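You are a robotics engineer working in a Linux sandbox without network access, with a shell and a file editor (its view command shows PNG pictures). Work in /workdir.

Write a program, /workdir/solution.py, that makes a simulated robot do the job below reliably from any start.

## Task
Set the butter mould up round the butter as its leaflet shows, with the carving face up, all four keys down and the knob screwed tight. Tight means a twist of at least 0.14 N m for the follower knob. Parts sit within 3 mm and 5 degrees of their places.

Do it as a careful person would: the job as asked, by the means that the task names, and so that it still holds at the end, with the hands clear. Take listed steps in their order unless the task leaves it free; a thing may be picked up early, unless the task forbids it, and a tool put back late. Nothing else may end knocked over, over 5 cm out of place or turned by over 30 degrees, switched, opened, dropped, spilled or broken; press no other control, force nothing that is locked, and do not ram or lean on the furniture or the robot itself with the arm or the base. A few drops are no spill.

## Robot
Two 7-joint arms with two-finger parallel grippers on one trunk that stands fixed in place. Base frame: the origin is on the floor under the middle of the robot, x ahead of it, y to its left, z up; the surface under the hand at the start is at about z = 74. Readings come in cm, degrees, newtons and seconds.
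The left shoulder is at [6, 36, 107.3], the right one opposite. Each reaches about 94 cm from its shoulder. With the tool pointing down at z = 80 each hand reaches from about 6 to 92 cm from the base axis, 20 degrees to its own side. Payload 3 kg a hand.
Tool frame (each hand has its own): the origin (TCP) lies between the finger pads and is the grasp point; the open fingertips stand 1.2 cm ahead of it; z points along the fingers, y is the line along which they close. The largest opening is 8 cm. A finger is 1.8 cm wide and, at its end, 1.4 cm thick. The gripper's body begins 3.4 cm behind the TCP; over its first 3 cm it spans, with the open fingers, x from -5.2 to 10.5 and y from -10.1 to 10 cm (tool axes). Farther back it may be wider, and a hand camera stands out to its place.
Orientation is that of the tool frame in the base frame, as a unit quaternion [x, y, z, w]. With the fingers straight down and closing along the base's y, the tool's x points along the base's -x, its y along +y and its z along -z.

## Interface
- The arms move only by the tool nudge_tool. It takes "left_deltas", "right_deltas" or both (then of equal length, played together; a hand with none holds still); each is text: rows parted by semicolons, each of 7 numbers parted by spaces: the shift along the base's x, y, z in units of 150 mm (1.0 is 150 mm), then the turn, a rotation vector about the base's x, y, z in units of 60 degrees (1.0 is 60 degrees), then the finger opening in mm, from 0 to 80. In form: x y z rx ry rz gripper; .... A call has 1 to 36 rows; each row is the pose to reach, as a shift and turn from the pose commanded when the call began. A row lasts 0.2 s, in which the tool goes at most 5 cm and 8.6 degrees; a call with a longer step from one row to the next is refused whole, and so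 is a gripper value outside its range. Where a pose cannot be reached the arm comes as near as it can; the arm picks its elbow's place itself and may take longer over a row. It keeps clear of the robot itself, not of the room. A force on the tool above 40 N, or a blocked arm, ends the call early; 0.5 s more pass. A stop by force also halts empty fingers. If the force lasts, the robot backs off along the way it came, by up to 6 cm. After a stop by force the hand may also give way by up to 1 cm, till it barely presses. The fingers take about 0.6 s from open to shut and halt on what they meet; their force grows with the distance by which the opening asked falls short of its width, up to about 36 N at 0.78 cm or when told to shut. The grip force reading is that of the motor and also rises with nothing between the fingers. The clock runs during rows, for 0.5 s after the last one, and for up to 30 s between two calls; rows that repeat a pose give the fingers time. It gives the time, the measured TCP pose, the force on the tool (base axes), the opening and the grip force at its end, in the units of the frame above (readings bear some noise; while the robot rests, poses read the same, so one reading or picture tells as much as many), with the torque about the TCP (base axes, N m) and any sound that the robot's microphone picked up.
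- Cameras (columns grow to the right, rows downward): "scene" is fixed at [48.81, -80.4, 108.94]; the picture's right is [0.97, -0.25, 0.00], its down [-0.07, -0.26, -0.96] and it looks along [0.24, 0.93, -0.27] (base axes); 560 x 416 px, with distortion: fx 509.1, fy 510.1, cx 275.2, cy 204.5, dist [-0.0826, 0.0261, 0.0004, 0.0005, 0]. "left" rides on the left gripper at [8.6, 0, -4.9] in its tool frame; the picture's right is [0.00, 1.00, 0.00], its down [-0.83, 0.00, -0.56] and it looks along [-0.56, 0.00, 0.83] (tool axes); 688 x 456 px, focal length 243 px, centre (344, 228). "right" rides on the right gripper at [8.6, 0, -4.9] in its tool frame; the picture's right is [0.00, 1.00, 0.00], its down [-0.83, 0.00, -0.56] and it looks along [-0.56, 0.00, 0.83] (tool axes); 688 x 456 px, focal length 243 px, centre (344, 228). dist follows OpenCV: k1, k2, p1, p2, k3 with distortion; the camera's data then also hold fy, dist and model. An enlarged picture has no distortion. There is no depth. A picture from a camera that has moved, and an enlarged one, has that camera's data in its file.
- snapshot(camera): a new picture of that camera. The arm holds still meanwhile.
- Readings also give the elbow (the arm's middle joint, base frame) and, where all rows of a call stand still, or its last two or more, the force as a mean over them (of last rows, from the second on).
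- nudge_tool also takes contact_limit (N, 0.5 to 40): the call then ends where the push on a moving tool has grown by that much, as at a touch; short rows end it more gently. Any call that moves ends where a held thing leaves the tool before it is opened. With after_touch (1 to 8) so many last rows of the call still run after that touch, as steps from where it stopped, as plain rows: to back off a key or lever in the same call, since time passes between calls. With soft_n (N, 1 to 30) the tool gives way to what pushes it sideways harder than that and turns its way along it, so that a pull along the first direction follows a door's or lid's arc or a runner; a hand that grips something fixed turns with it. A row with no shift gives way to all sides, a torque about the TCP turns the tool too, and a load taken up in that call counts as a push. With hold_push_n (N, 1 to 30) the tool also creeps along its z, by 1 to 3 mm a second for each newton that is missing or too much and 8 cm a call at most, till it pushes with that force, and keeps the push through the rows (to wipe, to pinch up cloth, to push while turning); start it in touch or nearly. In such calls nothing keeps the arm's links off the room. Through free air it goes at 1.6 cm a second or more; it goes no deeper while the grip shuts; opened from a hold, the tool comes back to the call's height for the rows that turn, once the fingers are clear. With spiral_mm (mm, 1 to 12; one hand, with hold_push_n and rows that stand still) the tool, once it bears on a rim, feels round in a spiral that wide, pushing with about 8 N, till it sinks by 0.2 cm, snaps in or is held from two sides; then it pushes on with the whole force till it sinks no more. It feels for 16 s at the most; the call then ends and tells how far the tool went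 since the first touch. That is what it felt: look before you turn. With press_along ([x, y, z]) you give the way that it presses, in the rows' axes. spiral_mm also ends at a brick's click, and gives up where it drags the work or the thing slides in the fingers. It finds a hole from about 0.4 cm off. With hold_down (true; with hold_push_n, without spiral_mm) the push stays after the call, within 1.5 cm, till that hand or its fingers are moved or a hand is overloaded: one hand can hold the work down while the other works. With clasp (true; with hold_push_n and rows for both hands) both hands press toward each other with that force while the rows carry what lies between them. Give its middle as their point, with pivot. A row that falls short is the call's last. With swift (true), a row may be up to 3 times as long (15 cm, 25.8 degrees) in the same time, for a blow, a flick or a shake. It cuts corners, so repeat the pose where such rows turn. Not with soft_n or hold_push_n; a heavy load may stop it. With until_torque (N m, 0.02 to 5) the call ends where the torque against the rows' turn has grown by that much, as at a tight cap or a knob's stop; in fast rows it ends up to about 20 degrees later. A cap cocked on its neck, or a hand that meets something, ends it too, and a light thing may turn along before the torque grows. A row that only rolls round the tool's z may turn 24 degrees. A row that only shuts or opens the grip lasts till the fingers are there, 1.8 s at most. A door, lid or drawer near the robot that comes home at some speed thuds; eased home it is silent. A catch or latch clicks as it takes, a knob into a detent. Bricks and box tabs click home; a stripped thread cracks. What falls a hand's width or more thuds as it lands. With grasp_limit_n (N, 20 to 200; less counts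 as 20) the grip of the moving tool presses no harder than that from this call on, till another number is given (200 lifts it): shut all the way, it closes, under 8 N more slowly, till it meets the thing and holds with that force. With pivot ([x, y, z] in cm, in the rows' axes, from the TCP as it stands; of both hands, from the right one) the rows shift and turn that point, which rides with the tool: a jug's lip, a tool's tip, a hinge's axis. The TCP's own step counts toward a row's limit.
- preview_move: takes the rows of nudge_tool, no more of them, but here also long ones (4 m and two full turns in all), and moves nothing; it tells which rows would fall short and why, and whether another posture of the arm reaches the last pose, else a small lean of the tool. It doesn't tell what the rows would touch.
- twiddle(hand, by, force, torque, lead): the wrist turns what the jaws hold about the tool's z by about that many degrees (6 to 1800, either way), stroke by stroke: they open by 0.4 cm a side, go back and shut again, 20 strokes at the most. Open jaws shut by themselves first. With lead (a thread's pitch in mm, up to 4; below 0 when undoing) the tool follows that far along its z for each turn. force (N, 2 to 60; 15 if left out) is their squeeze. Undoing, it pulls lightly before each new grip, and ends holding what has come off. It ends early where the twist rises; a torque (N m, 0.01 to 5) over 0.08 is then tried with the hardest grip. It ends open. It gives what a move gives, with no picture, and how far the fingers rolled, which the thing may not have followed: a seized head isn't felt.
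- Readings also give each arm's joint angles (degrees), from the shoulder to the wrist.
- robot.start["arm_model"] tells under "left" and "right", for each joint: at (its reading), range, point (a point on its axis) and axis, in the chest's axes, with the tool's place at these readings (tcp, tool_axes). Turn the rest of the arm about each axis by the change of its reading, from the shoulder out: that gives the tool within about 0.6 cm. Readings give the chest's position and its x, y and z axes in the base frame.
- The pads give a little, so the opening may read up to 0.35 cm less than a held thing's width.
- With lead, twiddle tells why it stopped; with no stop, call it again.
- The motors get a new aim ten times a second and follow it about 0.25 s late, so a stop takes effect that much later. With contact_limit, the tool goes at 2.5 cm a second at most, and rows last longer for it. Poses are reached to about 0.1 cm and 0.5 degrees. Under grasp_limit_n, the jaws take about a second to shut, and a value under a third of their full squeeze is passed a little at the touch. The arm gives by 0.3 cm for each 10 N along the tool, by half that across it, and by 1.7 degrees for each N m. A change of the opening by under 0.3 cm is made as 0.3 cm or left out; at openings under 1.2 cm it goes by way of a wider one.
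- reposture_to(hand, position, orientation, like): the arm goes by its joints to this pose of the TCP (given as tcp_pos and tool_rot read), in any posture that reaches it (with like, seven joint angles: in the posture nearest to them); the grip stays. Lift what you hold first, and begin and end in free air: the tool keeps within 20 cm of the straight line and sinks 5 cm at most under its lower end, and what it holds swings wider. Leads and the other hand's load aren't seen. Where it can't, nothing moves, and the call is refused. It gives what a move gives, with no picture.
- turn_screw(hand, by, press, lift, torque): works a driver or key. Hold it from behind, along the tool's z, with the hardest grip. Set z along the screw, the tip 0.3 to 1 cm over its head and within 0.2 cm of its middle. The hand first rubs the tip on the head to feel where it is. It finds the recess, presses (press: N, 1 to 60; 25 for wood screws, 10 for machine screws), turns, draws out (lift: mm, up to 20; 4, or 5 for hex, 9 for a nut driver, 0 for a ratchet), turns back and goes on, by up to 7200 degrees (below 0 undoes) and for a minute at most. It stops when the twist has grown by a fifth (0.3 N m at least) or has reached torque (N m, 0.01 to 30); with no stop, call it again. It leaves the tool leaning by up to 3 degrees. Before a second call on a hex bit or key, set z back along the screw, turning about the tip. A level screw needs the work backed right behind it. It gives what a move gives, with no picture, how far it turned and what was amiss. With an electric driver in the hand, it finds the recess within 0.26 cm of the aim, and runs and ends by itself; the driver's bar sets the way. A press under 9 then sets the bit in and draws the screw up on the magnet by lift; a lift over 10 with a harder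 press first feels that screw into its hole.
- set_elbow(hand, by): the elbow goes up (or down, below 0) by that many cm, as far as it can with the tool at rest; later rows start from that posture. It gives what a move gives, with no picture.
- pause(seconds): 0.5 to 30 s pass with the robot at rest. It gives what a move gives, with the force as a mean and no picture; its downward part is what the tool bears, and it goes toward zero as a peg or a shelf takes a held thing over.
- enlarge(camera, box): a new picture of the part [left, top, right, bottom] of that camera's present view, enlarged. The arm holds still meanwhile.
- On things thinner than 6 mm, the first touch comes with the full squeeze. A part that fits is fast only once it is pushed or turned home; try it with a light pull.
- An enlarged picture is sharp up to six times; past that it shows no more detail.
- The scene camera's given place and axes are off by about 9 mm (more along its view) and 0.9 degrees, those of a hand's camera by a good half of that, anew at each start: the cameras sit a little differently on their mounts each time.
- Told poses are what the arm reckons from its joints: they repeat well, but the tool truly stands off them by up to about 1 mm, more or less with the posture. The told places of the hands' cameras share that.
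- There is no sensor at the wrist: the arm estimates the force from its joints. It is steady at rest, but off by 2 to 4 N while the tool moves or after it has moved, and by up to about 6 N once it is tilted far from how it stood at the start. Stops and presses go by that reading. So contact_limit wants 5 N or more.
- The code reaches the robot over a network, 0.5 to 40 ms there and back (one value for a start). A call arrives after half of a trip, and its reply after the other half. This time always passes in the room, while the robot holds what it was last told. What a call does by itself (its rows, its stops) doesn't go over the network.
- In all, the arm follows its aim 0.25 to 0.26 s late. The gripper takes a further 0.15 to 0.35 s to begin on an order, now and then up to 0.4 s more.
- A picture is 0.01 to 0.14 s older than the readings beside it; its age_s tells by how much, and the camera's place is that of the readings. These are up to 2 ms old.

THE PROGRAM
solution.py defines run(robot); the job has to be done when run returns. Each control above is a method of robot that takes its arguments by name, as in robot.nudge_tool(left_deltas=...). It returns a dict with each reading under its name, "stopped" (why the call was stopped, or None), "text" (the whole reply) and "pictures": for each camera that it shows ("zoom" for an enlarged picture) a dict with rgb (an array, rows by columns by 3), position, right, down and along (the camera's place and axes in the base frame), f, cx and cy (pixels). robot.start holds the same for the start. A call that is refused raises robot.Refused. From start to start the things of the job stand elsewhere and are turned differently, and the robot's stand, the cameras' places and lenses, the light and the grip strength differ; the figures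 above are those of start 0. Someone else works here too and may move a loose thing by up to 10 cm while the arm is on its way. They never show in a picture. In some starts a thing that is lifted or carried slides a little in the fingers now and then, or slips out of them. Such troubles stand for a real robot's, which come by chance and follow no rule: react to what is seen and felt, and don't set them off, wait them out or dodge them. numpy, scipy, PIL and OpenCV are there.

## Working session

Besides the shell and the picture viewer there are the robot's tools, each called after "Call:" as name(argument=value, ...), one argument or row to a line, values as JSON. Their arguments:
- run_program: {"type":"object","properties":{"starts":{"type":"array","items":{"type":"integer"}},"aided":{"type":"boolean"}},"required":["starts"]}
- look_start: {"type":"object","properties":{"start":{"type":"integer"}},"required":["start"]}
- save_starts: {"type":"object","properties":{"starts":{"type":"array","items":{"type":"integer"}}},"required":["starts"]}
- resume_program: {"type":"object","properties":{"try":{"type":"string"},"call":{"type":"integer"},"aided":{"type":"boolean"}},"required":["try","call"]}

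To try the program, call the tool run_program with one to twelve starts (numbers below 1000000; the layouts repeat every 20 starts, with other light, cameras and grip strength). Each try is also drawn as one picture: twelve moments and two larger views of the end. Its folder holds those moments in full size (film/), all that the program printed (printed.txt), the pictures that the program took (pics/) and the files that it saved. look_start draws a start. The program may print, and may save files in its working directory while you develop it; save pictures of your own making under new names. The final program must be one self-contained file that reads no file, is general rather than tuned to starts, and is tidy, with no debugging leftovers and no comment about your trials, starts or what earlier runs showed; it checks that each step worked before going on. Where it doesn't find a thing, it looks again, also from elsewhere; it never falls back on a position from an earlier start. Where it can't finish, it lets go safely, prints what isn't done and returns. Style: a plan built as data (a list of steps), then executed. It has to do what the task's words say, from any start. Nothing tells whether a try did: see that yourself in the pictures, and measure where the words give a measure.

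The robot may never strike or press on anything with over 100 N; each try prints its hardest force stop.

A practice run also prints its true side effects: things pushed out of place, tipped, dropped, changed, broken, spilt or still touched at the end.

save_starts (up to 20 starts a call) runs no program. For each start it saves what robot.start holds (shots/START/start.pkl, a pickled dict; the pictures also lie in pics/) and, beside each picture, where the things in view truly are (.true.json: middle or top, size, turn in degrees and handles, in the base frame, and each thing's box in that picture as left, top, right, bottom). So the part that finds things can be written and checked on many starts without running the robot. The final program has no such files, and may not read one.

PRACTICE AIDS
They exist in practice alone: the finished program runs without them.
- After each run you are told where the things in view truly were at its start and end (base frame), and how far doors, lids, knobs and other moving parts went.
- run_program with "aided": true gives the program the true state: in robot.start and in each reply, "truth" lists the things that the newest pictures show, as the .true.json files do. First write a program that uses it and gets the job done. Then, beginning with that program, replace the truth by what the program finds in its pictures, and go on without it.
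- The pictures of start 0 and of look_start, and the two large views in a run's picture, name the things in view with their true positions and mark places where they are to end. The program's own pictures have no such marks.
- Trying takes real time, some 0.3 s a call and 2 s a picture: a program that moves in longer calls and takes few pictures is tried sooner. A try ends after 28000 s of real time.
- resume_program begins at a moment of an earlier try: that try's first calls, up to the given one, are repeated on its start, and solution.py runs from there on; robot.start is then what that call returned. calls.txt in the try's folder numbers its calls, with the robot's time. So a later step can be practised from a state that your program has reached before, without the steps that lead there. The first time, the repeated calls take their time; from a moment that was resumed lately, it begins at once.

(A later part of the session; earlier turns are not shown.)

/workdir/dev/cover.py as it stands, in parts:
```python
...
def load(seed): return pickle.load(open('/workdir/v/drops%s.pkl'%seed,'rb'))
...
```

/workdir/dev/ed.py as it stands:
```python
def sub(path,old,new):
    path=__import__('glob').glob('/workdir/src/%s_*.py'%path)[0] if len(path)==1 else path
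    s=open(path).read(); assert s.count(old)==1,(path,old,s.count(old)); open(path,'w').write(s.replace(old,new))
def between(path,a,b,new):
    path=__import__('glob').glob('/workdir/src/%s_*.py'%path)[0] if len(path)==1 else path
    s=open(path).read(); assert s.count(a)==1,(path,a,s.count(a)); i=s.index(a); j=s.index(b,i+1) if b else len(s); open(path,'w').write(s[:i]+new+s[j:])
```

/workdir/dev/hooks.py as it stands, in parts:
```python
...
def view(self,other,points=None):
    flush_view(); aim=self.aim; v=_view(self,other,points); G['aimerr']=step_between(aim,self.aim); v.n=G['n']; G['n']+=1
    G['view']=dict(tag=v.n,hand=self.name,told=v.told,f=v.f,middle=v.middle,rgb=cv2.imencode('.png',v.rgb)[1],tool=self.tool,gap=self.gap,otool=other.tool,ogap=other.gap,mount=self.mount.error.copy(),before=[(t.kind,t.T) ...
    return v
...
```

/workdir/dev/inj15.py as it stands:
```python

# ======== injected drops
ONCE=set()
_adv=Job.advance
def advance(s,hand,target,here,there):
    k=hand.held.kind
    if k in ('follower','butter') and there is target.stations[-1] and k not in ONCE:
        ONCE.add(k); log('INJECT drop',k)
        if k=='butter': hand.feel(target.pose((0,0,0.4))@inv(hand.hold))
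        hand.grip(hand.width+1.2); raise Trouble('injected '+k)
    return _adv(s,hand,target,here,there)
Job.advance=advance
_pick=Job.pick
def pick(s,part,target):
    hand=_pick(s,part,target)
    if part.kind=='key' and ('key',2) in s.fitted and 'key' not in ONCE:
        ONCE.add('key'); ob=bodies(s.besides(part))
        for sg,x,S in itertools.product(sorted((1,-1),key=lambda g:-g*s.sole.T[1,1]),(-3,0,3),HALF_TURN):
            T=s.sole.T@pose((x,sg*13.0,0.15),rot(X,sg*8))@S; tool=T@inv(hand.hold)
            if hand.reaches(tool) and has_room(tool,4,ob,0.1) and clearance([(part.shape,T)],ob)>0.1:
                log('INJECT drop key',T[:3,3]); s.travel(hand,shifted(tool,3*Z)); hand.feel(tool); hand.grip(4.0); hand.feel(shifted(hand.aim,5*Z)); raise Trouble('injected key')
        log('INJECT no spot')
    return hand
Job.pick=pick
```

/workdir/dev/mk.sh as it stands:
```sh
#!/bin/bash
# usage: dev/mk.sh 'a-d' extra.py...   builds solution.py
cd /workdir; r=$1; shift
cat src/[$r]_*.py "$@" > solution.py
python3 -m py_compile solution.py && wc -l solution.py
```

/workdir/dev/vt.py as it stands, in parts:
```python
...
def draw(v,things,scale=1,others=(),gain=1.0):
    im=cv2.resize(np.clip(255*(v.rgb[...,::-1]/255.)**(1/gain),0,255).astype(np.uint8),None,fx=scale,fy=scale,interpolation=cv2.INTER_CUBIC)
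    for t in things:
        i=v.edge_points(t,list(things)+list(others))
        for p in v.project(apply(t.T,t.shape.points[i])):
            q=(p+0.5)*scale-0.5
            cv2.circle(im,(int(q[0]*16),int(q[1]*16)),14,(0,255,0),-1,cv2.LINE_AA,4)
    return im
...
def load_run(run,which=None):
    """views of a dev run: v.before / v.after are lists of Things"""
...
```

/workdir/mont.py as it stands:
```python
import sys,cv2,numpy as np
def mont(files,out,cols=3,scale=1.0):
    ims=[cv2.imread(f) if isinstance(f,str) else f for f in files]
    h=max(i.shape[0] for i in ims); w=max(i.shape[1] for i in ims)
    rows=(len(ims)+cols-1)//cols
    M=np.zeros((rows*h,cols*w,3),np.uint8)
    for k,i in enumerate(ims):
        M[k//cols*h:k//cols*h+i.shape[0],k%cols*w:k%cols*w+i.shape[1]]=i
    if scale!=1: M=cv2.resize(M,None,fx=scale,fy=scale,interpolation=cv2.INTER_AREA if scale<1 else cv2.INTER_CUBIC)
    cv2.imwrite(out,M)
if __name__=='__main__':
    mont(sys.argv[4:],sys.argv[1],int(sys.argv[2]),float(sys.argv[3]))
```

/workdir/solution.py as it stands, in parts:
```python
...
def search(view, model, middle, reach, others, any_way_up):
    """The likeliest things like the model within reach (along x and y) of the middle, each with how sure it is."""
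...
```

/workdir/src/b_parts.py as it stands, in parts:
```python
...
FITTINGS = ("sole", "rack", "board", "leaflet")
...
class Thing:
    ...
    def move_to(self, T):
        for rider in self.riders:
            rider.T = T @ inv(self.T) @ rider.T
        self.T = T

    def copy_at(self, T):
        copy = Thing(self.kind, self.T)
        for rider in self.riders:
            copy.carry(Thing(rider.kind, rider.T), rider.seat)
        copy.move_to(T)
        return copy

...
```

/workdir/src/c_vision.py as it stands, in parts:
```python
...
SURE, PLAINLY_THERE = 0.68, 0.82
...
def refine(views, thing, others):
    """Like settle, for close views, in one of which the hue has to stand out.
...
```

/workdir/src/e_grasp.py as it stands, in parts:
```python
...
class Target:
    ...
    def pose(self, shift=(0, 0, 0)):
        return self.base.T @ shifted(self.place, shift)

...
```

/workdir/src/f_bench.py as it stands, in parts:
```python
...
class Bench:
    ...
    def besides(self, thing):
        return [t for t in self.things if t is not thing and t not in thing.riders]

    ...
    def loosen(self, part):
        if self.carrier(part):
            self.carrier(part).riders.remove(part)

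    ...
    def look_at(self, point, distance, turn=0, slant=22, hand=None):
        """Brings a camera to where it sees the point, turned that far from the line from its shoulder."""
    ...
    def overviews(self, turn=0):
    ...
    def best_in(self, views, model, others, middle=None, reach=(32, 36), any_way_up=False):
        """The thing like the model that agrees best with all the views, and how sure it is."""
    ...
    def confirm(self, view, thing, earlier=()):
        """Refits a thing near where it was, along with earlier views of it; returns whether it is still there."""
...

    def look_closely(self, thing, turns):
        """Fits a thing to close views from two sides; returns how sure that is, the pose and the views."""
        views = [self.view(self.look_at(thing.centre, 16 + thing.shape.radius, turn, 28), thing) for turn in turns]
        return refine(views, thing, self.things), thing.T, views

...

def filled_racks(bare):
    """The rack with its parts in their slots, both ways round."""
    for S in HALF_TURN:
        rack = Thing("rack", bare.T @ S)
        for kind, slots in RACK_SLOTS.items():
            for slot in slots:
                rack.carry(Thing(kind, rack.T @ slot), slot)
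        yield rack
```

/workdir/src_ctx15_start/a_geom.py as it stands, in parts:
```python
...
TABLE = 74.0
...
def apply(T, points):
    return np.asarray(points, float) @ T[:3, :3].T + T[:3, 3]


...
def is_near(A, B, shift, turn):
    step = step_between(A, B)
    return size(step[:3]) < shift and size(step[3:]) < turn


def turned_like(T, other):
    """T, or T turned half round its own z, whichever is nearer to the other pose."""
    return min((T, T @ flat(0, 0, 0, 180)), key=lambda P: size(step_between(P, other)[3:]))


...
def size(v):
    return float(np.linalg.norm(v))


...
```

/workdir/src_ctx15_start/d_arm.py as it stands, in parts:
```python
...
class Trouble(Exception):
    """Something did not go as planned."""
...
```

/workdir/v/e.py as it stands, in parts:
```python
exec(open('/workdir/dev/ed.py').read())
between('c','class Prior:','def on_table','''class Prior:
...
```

```bash
cd /workdir; export OMP_NUM_THREADS=1 OPENBLAS_NUM_THREADS=1; cat > v/rng.py <<'E'
import pickle,numpy as np,collections
TR=pickle.load(open('/workdir/truths.pkl','rb'))
print(type(TR),len(TR))
d=collections.defaultdict(list)
for k,l in (TR.items() if isinstance(TR,dict) else enumerate(TR)):
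    for t in l: d[t['name']].append(list(t['centre'])+list(t['size']))
for n,v in d.items():
    v=np.array(v); print('%-26s n%3d x %.0f..%.0f y %.0f..%.0f z %.0f..%.0f size %s'%(n,len(v),v[:,0].min(),v[:,0].max(),v[:,1].min(),v[:,1].max(),v[:,2].min(),v[:,2].max(),v[:,3:].mean(0).round(0)))
E
python3 v/rng.py; cat > v/f316.py <<'E'
exec(open('/workdir/dev/vt.py').read())
V=load_run('084_start316',list(range(105,119))+[139,140])
mont([draw(V[n],[],gain=1.3) for n in (109,110,111,112,139,140)],'/workdir/v/a.png',3)
E
python3 v/f316.py
```

```text
<class 'dict'> 20Traceback (most recent call last):
  File "/workdir/v/rng.py", line 6, in <module>
    for t in l: d[t['name']].append(list(t['centre'])+list(t['size']))
                                                           ~^^^^^^^^
KeyError: 'size'
```

View /workdir/v/a.png

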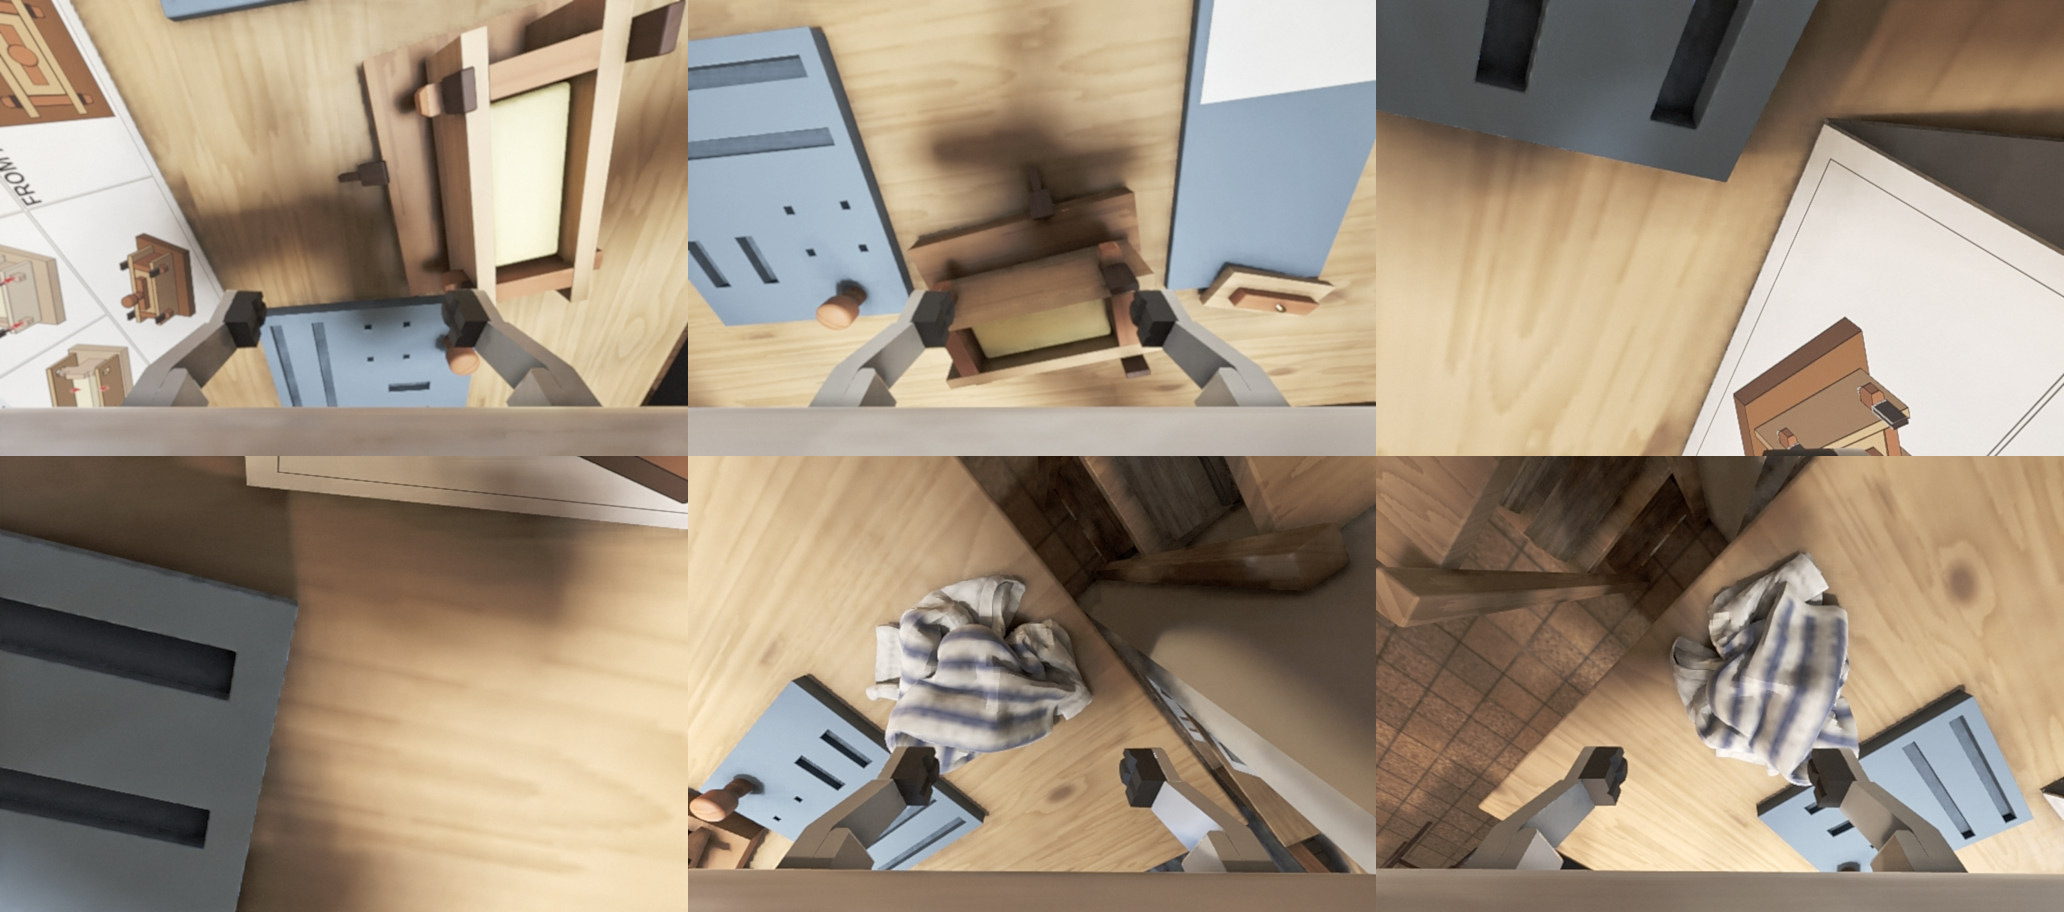

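```bash
cd /workdir; export OMP_NUM_THREADS=1 OPENBLAS_NUM_THREADS=1; sed -i "s/+list(t\['size'\])/+list(t.get('size',[0,0,0]))/; s/list(t\['centre'\])/list(t.get('centre',t.get('top',[0,0,0])))/" v/rng.py; python3 v/rng.py; grep -n "def is_near" -A6 src/a_geom.py; grep -n "def turned_like" -A8 src/*.py; grep -n "WORK_AREA" src/*.py; grep -n "def fallen" -A16 src/*.py
```

```text
<class 'dict'> 20
mould sole                 n 20 x 63..79 y -16..10 z 75..75 size [24. 18.  3.]
mould end                  n 40 x 60..73 y 20..49 z 78..78 size [ 2. 13.  7.]
mould side                 n 40 x 72..89 y 14..38 z 78..78 size [22.  1.  6.]
mould key                  n 80 x 60..77 y 6..36 z 77..77 size [2. 1. 6.]
carved print plate         n 20 x 64..78 y -46..-21 z 76..76 size [14.  6.  1.]
butter block               n 20 x 66..90 y -40..-18 z 77..77 size [13.  5.  4.]
mould follower             n 20 x 48..65 y -41..-14 z 76..77 size [14.  6.  3.]
follower knob              n 20 x 45..65 y 10..34 z 76..78 size [4. 4. 4.]
mould rack                 n 18 x 66..77 y 16..39 z 75..75 size [25. 29.  2.]
mould parts board          n 19 x 66..78 y -36..-17 z 75..75 size [18. 29.  1.]
striped shirt              n 13 x 67..77 y 45..65 z 77..77 size [0. 0. 0.]
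mould leaflet              n  2 x 96..101 y -9..0 z 87..87 size [42. 19. 26.]
62:def is_near(A, B, shift, turn):
63-    step = step_between(A, B)
64-    return size(step[:3]) < shift and size(step[3:]) < turn
65-
66-
67-def turned_like(T, other):
68-    """T, or T turned half round its own z, whichever is nearer to the other pose."""
src/a_geom.py:67:def turned_like(T, other):
src/a_geom.py-68-    """T, or T turned half round its own z, whichever is nearer to the other pose."""
src/a_geom.py-69-    return min((T, T @ flat(0, 0, 0, 180)), key=lambda P: size(step_between(P, other)[3:]))
src/a_geom.py-70-
src/a_geom.py-71-
src/a_geom.py-72-def yaw_of(T):
src/a_geom.py-73-    return np.degrees(np.arctan2(T[1, 0], T[0, 0]))
src/a_geom.py-74-
src/a_geom.py-75-
src/f_bench.py:5:WORK_AREA = np.array([66.0, 0.0, TABLE])
src/f_bench.py:77:            self.cross(hand, viewpoint(WORK_AREA + 27 * hand.side * Y, 46, -turn * hand.side, 10 if turn == 0 else 22))
src/f_bench.py:86:            around = middle if middle is not None else np.r_[WORK_AREA[0] + 28 * (model.kind == "leaflet"), 0.6 * view.eye[1]]
src/b_parts.py:162:def fallen(part, others):
src/b_parts.py-163-    """The pose in which a part that falls straight down first meets one of the others, or the table."""
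src/b_parts.py-164-    height = lowest(bodies([part])) - TABLE
src/b_parts.py-165-    falls = (d for d in np.arange(0, height, 0.1) if clearance([(part.shape, shifted(part.T, -d * Z))], bodies(others), 0.0) < -0.15)
src/b_parts.py-166-    return shifted(part.T, -next(falls, height) * Z)
src/b_parts.py-167-
src/b_parts.py-168-
src/b_parts.py-169-# ---------------------------------------------------------------- the gripper, in its tool frame
src/b_parts.py-170-
src/b_parts.py-171-FINGER = Shape([Solid(np.vstack([corners(0.9, (0, 1.5), (-0.7, 0.9)), corners(0.6, (0, 1.5), (0.9, 1.2))])),
src/b_parts.py-172-                Solid(np.vstack([corners(0.9, (0.9, 1.5), (-0.8, -0.7)), corners(1.1, (1.6, 2.7), (-3.0, -2.5))])),
src/b_parts.py-173-                box(1.1, (0.2, 2.7), (-3.5, -2.9))], 0.5)
src/b_parts.py-174-PALM = Shape([box(2.4, 10.2, (-12, -3.4)), box((-5.2, -2.4), 1.8, (-8.8, -4.8)), lathe((5, -26), (5, -10.5))], 0.8)
src/b_parts.py-175-CAMERA = Shape([Solid([(x, y, z) for y in (-1.5, 1.5) for x, z in ((9.6, -4.2), (11.5, -7.2), (7.2, -5.8), (3, -11))])], 0.8)
src/b_parts.py-176-
src/b_parts.py-177-
src/b_parts.py-178-def fingers(tool, gap):
```

```bash
cd /workdir; cp -r src src_ctx16_start; python3 - <<'E'
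exec(open('/workdir/dev/ed.py').read())
between('f','    def look_closely(self, thing, turns):','def filled_racks(bare):','''    def look_closely(self, thing, T, turns):
        """Fits a thing that may lie at T to close views from two sides; returns how sure that is, the pose and the views."""
        views = [self.view(self.look_at(apply(T, thing.shape.centre), 16 + thing.shape.radius, turn, 28), thing.copy_at(T)) for turn in turns]
        thing.move_to(T)
        return refine(views, thing, self.things), thing.T, views

    def examine(self, thing, turns=(0, 90)):
        """Makes sure that a thing is where it was, or else looks for it; returns close views of it."""
        before = thing.T
        sureness, T, views = self.look_closely(thing, before, turns)
        if sureness > (SURE if thing.kind in FITTINGS else PLAINLY_THERE):
            return views
        thing.move_to(before)
        return self.relocate(thing, (sureness, T, views))

    def likely_spots(self, thing):
        """Yields places where a lost thing may be, with a side to look from: where it was, and what overviews suggest."""
        for turn, overview_turn in ((0, 0), (60, 40)):
            yield thing.centre, turn
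            sureness, found = self.best_in(self.overviews(overview_turn), thing, self.besides(thing))
            if sureness > SURE or found and size(found.centre - thing.centre) < STRAYS_AT_MOST:
                yield found.centre, turn

    def search_around(self, thing, spot, turn):
        """The pose near a spot that agrees best with two wide views, and how sure that is."""
        views = [self.view(self.look_at(np.r_[spot[:2], TABLE], 22 + thing.shape.radius, turn + more, 12)) for more in (0, 90)]
        sureness, found = self.best_in(views, thing, self.besides(thing), spot, (16, 16))
        if sureness < 0.78 and thing.kind not in FITTINGS:
            askew = self.best_in(views, thing, self.besides(thing), spot, (16, 16), any_way_up=True)
            sureness, found = askew if askew[0] > sureness + 0.02 else (sureness, found)
        return sureness, found and turned_like(found.T, thing.T)

    def relocate(self, thing, best_so_far=(0.0, None, [])):
        """Looks for a thing that is not plainly where it was; returns close views of it.

        One that shows poorly, as in a shadow, counts as found when separate looks keep giving the same pose.
        """
        carrier = self.carrier(thing)
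        if carrier:
            self.relocate(carrier)
            if self.confirm(self.view(self.look_at(thing.centre, 24), thing), thing):
                return []
            self.loosen(thing)
        last, results = thing.T, [best_so_far]
        for spot, turn in self.likely_spots(thing):
            from_afar, seen = self.search_around(thing, spot, turn)
            if from_afar > 0.5:
                sureness, T, views = self.look_closely(thing, seen, (turn, turn + 90))
                earlier = [last] + [pose for was_sure, pose, _ in results if was_sure > 0.6]
                agreed = from_afar > SURE and sureness > 0.6 and is_near(T, seen, 0.5, 8) and any(is_near(T, P, 0.5, 8) for P in earlier)
                if agreed or sureness > PLAINLY_THERE:
                    return views
                results.append((sureness, T, views))
                thing.move_to(last)
        sureness, T, views = max(results, key=lambda result: result[0])
        if sureness < SURE:
            raise Trouble(f"the {thing.kind} cannot be found")
        thing.move_to(T)
        return views


''')
sub('f','WORK_AREA = np.array([66.0, 0.0, TABLE])\n','WORK_AREA = np.array([66.0, 0.0, TABLE])\nSTRAYS_AT_MOST = 25.0\n')
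E
grep -n "class Thing" -A50 src/b_parts.py; grep -n "look_closely" src/*.py dev/*.py; tail -30 dev/hooks.py
```

```text
123:class Thing:
124-    def __init__(self, kind, T, shape=None):
125-        self.kind, self.shape, self.T = kind, shape or KINDS[kind].shape, T
126-        self.riders, self.seat = [], None
127-
128-    def carry(self, part, seat):
129-        """Makes a rider of the part: one that sits in this thing, near the seat (a pose in this thing's frame)."""
130-        part.seat = seat
131-        if part not in self.riders:
132-            self.riders.append(part)
133-
134-    def move_to(self, T):
135-        for rider in self.riders:
136-            rider.T = T @ inv(self.T) @ rider.T
137-        self.T = T
138-
139-    def copy_at(self, T):
140-        copy = Thing(self.kind, self.T)
141-        for rider in self.riders:
142-            copy.carry(Thing(rider.kind, rider.T), rider.seat)
143-        copy.move_to(T)
144-        return copy
145-
146-    def shape_with_riders(self):
147-        return Shape([Solid(apply(inv(self.T) @ t.T, s.corners)) for t in [self] + self.riders for s in t.shape.solids], 0.8)
148-
149-    @property
150-    def p(self):
151-        return self.T[:3, 3]
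152-
153-    @property
154-    def centre(self):
155-        return apply(self.T, self.shape.centre)
156-
157-
158-def bodies(things):
159-    return [(t.shape, t.T) for t in things]
160-
161-
162-def fallen(part, others):
163-    """The pose in which a part that falls straight down first meets one of the others, or the table."""
164-    height = lowest(bodies([part])) - TABLE
165-    falls = (d for d in np.arange(0, height, 0.1) if clearance([(part.shape, shifted(part.T, -d * Z))], bodies(others), 0.0) < -0.15)
166-    return shifted(part.T, -next(falls, height) * Z)
167-
168-
169-# ---------------------------------------------------------------- the gripper, in its tool frame
170-
171-FINGER = Shape([Solid(np.vstack([corners(0.9, (0, 1.5), (-0.7, 0.9)), corners(0.6, (0, 1.5), (0.9, 1.2))])),
172-                Solid(np.vstack([corners(0.9, (0.9, 1.5), (-0.8, -0.7)), corners(1.1, (1.6, 2.7), (-3.0, -2.5))])),
173-                box(1.1, (0.2, 2.7), (-3.5, -2.9))], 0.5)
src/f_bench.py:171:    def look_closely(self, thing, T, turns):
src/f_bench.py:180:        sureness, T, views = self.look_closely(thing, before, turns)
src/f_bench.py:218:                sureness, T, views = self.look_closely(thing, seen, (turn, turn + 90))
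    t=G['target']; return step_between(t.place,turned_like(inv(t.base.T)@part.T,t.place))
trace(Job,'measure',post=lambda s,a,r:'off%s F%s ae%s'%(off(s,a[0].held),a[0].force,G['aimerr'][:3]))
trace(Job,'choose_pick',post=lambda s,a,r:'%s %s J%s'%(fmt(a[0]),fmt(r),r[0] and np.array(r[0].posture(r[1].tool(a[0].T)))))
trace(Job,'examine',post=lambda s,a,r:'%s %s %s %s'%(fmt(r),fmt(a[0]),sup(),vs_truth(a[0])))
trace(Job,"press_down",True,post=lambda s,a,r:fmt(r))
trace(Job,'free_slide',post=lambda s,a,r:fmt(r))
trace(Job,'misfit',post=lambda s,a,r:'%s %.2f %s %s %s'%(fmt(a[0]),r,list(G['step'].values())[0],sup(),vs_truth(a[1])))
_gg=Hand.grip_gently; _sq=Hand.squeeze
def sq(s,o,*a):
    F=_sq(s,o,*a); G['soft'].append('%.2f>%.2f/%.1f'%(o,s.gap,np.mean(F))); return F
Hand.squeeze=sq
def gg(s,w,st):
    G['soft']=[]
    try: _gg(s,w,st)
    finally:
        a=G['soft']; G['soft']=None
        log('closings %.0fN n%d'%(st,len(a)),*a[::-1])
Hand.grip_gently=gg
_grip=Hand.grip
def grip(s,o,**k):
    _grip(s,o,**k)
    if G.get('soft') is None: log('grip %s %.2f gap %.2f N %.1f'%(s.name,s.opening,s.gap,s.grip_force))
Hand.grip=grip
#trace(Hand,'grip',post=lambda s,a,r:'%s %.2f gap %.2f N %.1f'%(s.name,s.opening,s.gap,s.readings[s.name+'_grip_force']))
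_run=run
def run(robot):
    try: _run(Spy(robot))
    except Exception as e:
        log(traceback.format_exc()); print('EXC',repr(e)[:200])
    flush_view(); log('end, calls',G['calls'],'cpu %.0f'%time.process_time())
```

```bash
cd /workdir; python3 - <<'E'
exec(open('/workdir/dev/ed.py').read())
sub('f','earlier = [last] + [pose for was_sure, pose, _ in results if was_sure > 0.6]','earlier = [last] + [result[1] for result in results if result[0] > 0.6]')
sub('f','''        views = [self.view(self.look_at(apply(T, thing.shape.centre), 16 + thing.shape.radius, turn, 28), thing.copy_at(T)) for turn in turns]
''','''        twin = thing.copy_at(T)
        views = [self.view(self.look_at(twin.centre, 16 + thing.shape.radius, turn, 28), twin) for turn in turns]
''')
E
sed "s/^ONCE=set()/ONCE={'butter','follower'}/" dev/inj15.py > dev/inj16.py; dev/mk.sh a-h dev/hooks.py dev/inj16.py
```

```text
2239 solution.py
```

Call:
run_program(
  starts=[316],
)

```text
start 316: the program ran to its end; ended at 1170 s after 493 calls; force stops 0; side effects: none; picture: runs/085_start316/film.png
truly, at the start (base frame, cm): mould sole middle [72.2, -6.3, 75.4], turned -82.0 degrees; mould end middle [67.3, 30.8, 78.5], turned -92.0 degrees; mould side middle [79.0, 21.4, 78.0], turned -92.0 degrees; mould end middle [67.1, 24.8, 78.5], turned -92.0 degrees; mould side middle [84.5, 21.2, 78.0], turned -92.0 degrees; mould key middle [72.4, 18.1, 77.2], turned -92.0 degrees; mould key middle [72.2, 12.1, 77.2], turned -92.0 degrees; mould key middle [67.4, 18.3, 77.2], turned -92.0 degrees; mould key middle [67.2, 12.3, 77.2], turned -92.0 degrees; carved print plate middle [69.4, -28.2, 75.8], turned 82.0 degrees; butter block middle [84.0, -40.4, 77.3], turned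 -92.0 degrees; mould follower middle [55.0, -33.6, 76.6], turned 71.0 degrees; follower knob middle [61.3, 15.5, 78.0], turned -92.0 degrees; mould rack middle [72.5, 21.6, 74.9], turned -92.0 degrees; mould parts board middle [71.0, -31.0, 74.6], turned -90.0 degrees; striped shirt middle [72.2, 49.6, 77.0], its own corners (two of the hem, then the upper outer ends) [[73.3, 46.4, 74.9], [74.0, 49.0, 74.1], [80.8, 55.4, 74.1], [62.2, 46.9, 74.2]], the middle of its top edge [70.5, 53.9, 74.2], 21% lying open
truly, at the end (base frame, cm): mould sole middle [59.5, -6.3, 75.4], turned -82.0 degrees; mould end middle [58.5, 1.5, 79.5], turned 98.0 degrees; mould side middle [63.3, -5.8, 80.0], turned -82.0 degrees; mould end middle [60.6, -14.1, 79.5], turned -82.0 degrees; mould side middle [55.8, -6.8, 80.0], turned -82.0 degrees; mould key middle [53.6, 0.8, 82.0], turned -82.0 degrees; mould key middle [63.4, 2.2, 82.0], turned -82.0 degrees; mould key middle [55.7, -14.8, 82.0], turned 98.0 degrees; mould key middle [65.5, -13.5, 82.0], turned -82.0 degrees; carved print plate middle [59.5, -6.2, 77.1], turned 98.0 degrees; butter block middle [59.6, -6.3, 79.8], turned -82.0 degrees; mould follower middle [59.5, -6.4, 83.5], turned 99.0 degrees; follower knob middle [59.5, -6.4, 86.7], turned 166.0 degrees; striped shirt middle [72.2, 49.6, 77.0], its own corners (two of the hem, then the upper outer ends) [[73.3, 46.4, 74.9], [74.0, 49.0, 74.1], [80.8, 55.4, 74.1], [62.2, 46.9, 74.2]], the middle of its top edge [70.5, 53.9, 74.2], 21% lying open; mould parts board middle [71.0, -31.0, 74.6], turned -90.0 degrees; mould rack middle [72.6, 21.6, 74.9], turned -92.0 degrees
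fit part key 3: injected key
The mould is set up.
```

```bash
cd /workdir; awk '/INJECT drop key/{f=1} f' runs/085_start316/log.txt | grep -v misfit | cut -c1-190 | head -60; dev/mk.sh a-h; cp solution.py v/sol_086.py; awk 'length>150' solution.py | wc -l; grep -n "#" solution.py | grep -v "# ---" | head -20; python3 -m pyflakes solution.py 2>&1 | head
```

```text
  INJECT drop key [72.93 -7.51 74.18]
  grip left 4.00 gap 4.03 N 0.1
  !! fit_part injected key
 > recover call 345 t 625.9
  grip left 5.13 gap 5.15 N 0.0
  > relocate key@[72.56 -7.57 76.8 ]/-81/t8 [0.36,[71.7  -8.08 78.86],[v93,v94]] call 353 t 641.3
   best_in key 0.61 key@[ 65.84 -12.71  77.69]/-81/t86 (4s)
   best_in key 0.74 key@[71.26 -7.65 75.88]/-81/t56 (37s)
   best_in key 0.62 key@[64.87 -6.51 77.57]/40/t84 (5s)
   best_in key 0.66 key@[56.66  0.8  82.27]/95/t87 (3s)
   best_in key 0.82 key@[71.3  -7.59 75.78]/-82/t56 (35s)
  examine [v103,v104] key@[71.28 -7.58 75.71]/-82/t56 key 48/180  (110s)
  > inspect call 375 t 758.8
   examine [v105,v106] sole@[59.58 -6.27 75.38]/98/t0 sol 198/278 end 153/212 end 173/228 pla 6/7 but 78/84 sid 239/279 sid 222/292 key 65/76 key 66/77 key 74/87  
 > fit_part key 3 call 379 t 773.9
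  > relocate key@[71.28 -7.58 75.71]/-82/t56 [0.66,[73.57 -7.25 74.14],[v107,v108]] call 383 t 783.2
   best_in key 0.59 key@[71.53 -7.52 75.25]/-86/t84 
   best_in key 0.79 key@[71.28 -7.61 75.83]/-81/t55 (27s)
  examine [v111,v112] key@[71.29 -7.62 75.75]/-81/t56 key 46/181  (47s)
  choose_pick key@[71.29 -7.62 75.75]/-81/t56 [right,G(p[0.   0.57 1.75] z[ 0.   -0.97 -0.26] y[1. 0. 0.] w0.8 r4 o3.3999999999999972)] J[  70.88    7.09   79.36 -168.74] (5s)
  confirm v113 True key@[71.28 -7.57 75.7 ]/-81/t56 step[-0.03  0.06 -0.06  0.48  0.47 -0.06] key 192/255  
  confirm v114 True key@[71.28 -7.58 75.73]/-82/t55 step[-0.   -0.01  0.03  0.23  0.19 -0.12] key 190/251  
  grip right 0.00 gap 0.74 N 20.1
  grip right 0.00 gap 0.74 N 20.0
  measure_hold v115 tcp[0.03 0.55 1.74] lean[ 0.   -0.97 -0.26] key 15/34  
  > pass_on right . call 402 t 866.3
   measure_hold v116 tcp[0.03 0.53 1.73] lean[ 0.   -0.96 -0.26] key 36/46  
   confirm v117 True key@[58.16 -1.56 99.17]/-180/t36 step[0.1  0.06 0.15 1.43 0.23 0.55] key 48/52  
   grip left 0.00 gap 2.14 N 25.2
   grip right 1.80 gap 1.74 N 0.0
   measure_hold v118 tcp[ 0.02 -0.17  5.58] lean[ 0.    0.02 -1.  ] key 42/50  
  measure_hold v119 tcp[ 0.   -0.18  5.59] lean[ 0.    0.02 -1.  ] key 46/50  
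  confirm v119 True sole@[59.65 -6.39 75.48]/98/t0 step[ 0.07 -0.12  0.1  -0.   -0.01  0.11] sol 19/22 end 22/23 end 57/73 but 27/30 sid 53/58 sid 104/130 key 20/21 key 7/9 key 15/16  
  measure off[ 0.15  0.95  5.92 -0.27  0.14 -0.01] F[-1.4 -0.9  0.3] ae[ 0.05 -0.01  0.02] 
  measure_hold v120 tcp[-0.   -0.19  5.6 ] lean[ 0.01  0.01 -1.  ] key 46/50  
  confirm v120 True sole@[59.63 -6.39 75.45]/98/t0 step[-0.02  0.   -0.02  0.   -0.02 -0.11] sol 13/15 end 2/3 end 43/53 but 21/21 sid 40/44 sid 89/110 key 7/8 key 25/25  
  measure off[ 0.03  0.04  3.3  -0.19 -0.19 -0.15] F[-2.1  0.2  0.4] ae[-0.07  0.   -0.02] 
  measure_hold v121 tcp[-0.   -0.19  5.61] lean[ 0.01  0.01 -1.  ] key 20/25  
  confirm v121 True sole@[59.64 -6.37 75.44]/98/t0 step[ 0.01  0.02 -0.01  0.   -0.03 -0.01] sol 11/14 end 65/75 but 12/14 sid 43/46 sid 58/66 key 6/6  
  measure off[-0.03 -0.02 -0.05 -0.23 -0.05  0.  ] F[-1.  -0.4  3.2] ae[-0.01 -0.02  0.09] 
  grip left 3.10 gap 3.16 N 0.0
  confirm v122 True sole@[59.6  -6.41 75.47]/98/t0 step[-0.04 -0.04  0.03  0.    0.05 -0.01] sol 48/55 end 76/86 but 28/32 sid 47/57 sid 80/90 key 7/7  
 > fit_part follower 0 call 426 t 909.3
  examine [v123,v124] follower@[ 54.94 -33.48  76.74]/72/t12 fol 278/359  
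  choose_pick follower@[ 54.94 -33.48  76.74]/72/t12 [right,G(p[0.09 0.   2.99] z[-0.17  0.   -0.98] y[0. 1. 0.] w2.2 r-4 o4.749999999999993)] J[ 40.45  33.18  15.08 -36.3 ] 
  confirm v125 True follower@[ 54.95 -33.49  76.76]/72/t12 step[ 0.   -0.02  0.02 -0.02  0.05  0.01] fol 409/501  
  confirm v126 True follower@[ 54.95 -33.49  76.75]/72/t12 step[ 0.    0.01 -0.01  0.   -0.05 -0.  ] fol 404/501  
  grip right 0.00 gap 2.17 N 19.7
  grip right 0.00 gap 2.17 N 24.6
  measure_hold v127 tcp[0.13 0.   2.99] lean[-0.17  0.05 -0.98] fol 28/113  
  measure_hold v128 tcp[ 0.09 -0.01  2.97] lean[-0.17  0.06 -0.98] fol 36/110  
  confirm v128 True sole@[59.58 -6.24 75.43]/98/t0 step[-0.02  0.17 -0.04  0.02  0.04  0.02] sol 76/98 end 30/49 end 12/19 pla 0/2 sid 49/62 sid 47/61 key 29/30 key 28/30  
  measure off[-0.19 -0.03  4.06 -0.31  0.16 -0.37] F[-0.5  0.  -0.8] ae[ 0.05 -0.04  0.  ] 
  measure_hold v129 tcp[ 0.08 -0.02  2.99] lean[-0.17  0.06 -0.98] fol 26/111  
  confirm v129 True sole@[59.58 -6.28 75.45]/98/t0 step[-0.   -0.04  0.02  0.01  0.   -0.01] sol 74/96 end 32/44 end 5/8 pla 1/2 but 6/6 sid 49/60 sid 50/63 key 28/29 key 28/28  
  measure off[ 0.04 -0.02  1.74 -0.52 -0.06  0.11] F[ 1.1  0.2 -2.7] ae[-0.02 -0.01 -0.02] 
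  measure_hold v130 tcp[ 0.1  -0.02  2.98] lean[-0.17  0.06 -0.98] fol 90/112  
  confirm v130 True sole@[59.58 -6.27 75.41]/98/t0 step[ 0.01  0.01 -0.04 -0.01 -0.01  0.05] sol 68/83 end 30/44 end 15/16 pla 0/2 sid 53/63 sid 60/68 key 28/29 key 27/28  
  measure off[-0.03 -0.03  0.12  0.24  0.06  0.06] F[0.3 0.4 1. ] ae[0.06 0.01 0.12] 
  grip right 3.10 gap 3.16 N 0.1
2107 solution.py
0
235:# Each has its origin in the middle of its foot and its x along the mould's length.
330:# Where the parts stand in their rack, and where they belong on the sole.
344:# How far a part may shift and turn in its seat, along and about its own axes.
1035:# Where a part can be pinched: the TCP's deepest place, the closing axis, the width and a cost.
1036:# It is fitted with one of the first sort; those of the second only serve to pick it up when it lies otherwise.
1543:# The stations through which each part goes home, as shifts from its place; y counts outward.
python3.13: No module named pyflakes
```

```bash
cd /workdir; python3 - <<'E'
import ast,re,collections
s=open('solution.py').read(); t=ast.parse(s)
names=collections.Counter(re.findall(r'[A-Za-z_][A-Za-z_0-9]*',s))
defs=set()
for n in ast.walk(t):
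    if isinstance(n,(ast.FunctionDef,ast.ClassDef)): defs.add(n.name)
    if isinstance(n,ast.Name) and isinstance(n.ctx,ast.Store): defs.add(n.id)
    if isinstance(n,ast.alias): defs.add(n.asname or n.name)
print('used once:',[d for d in defs if names[d]<2])
print('triple blanks:',[s[:m.start()].count('\n')+1 for m in re.finditer(r'\n\n\n\n',s)])
print([l for l in s.split('\n') if re.search(r'open\(|pickle|truth|INJECT|log\(',l)])
E
head -32 solution.py; grep -n "print(" solution.py
```

```text
used once: []
triple blanks: []
['    a, b, c = [np.log(steepness[k[0], k[1] + i] + 1e-9) for i in range(3)]', '    r, g, b = np.moveaxis(np.log(rgb + 4), -1, 0)']
"""Sets up the butter mould: ends, print plate, butter, sides, keys, follower, knob.

Lengths are in cm and angles in degrees unless a name says otherwise. A pose is a 4x4 matrix.
"""
import collections
import contextlib
import itertools
import time

import cv2
import numpy as np
from scipy.ndimage import maximum_filter
from scipy.spatial import ConvexHull
from scipy.spatial.transform import Rotation

X, Y, Z = np.eye(3)
TABLE = 74.0


# ---------------------------------------------------------------- poses

def rot(axis, degrees):
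    return Rotation.from_rotvec(np.radians(degrees) * np.asarray(axis, float)).as_matrix()


def rotvec(R):
    """Rotation vector in degrees."""
    return Rotation.from_matrix(R).as_rotvec(degrees=True)


def pose(p=(0, 0, 0), R=np.eye(3)):
    T = np.eye(4)
2103:            print(f"{words_for(step)}: {trouble}")
2107:    print("Not done: " + "; ".join(map(words_for, left)) if left else "The mould is set up.")
```

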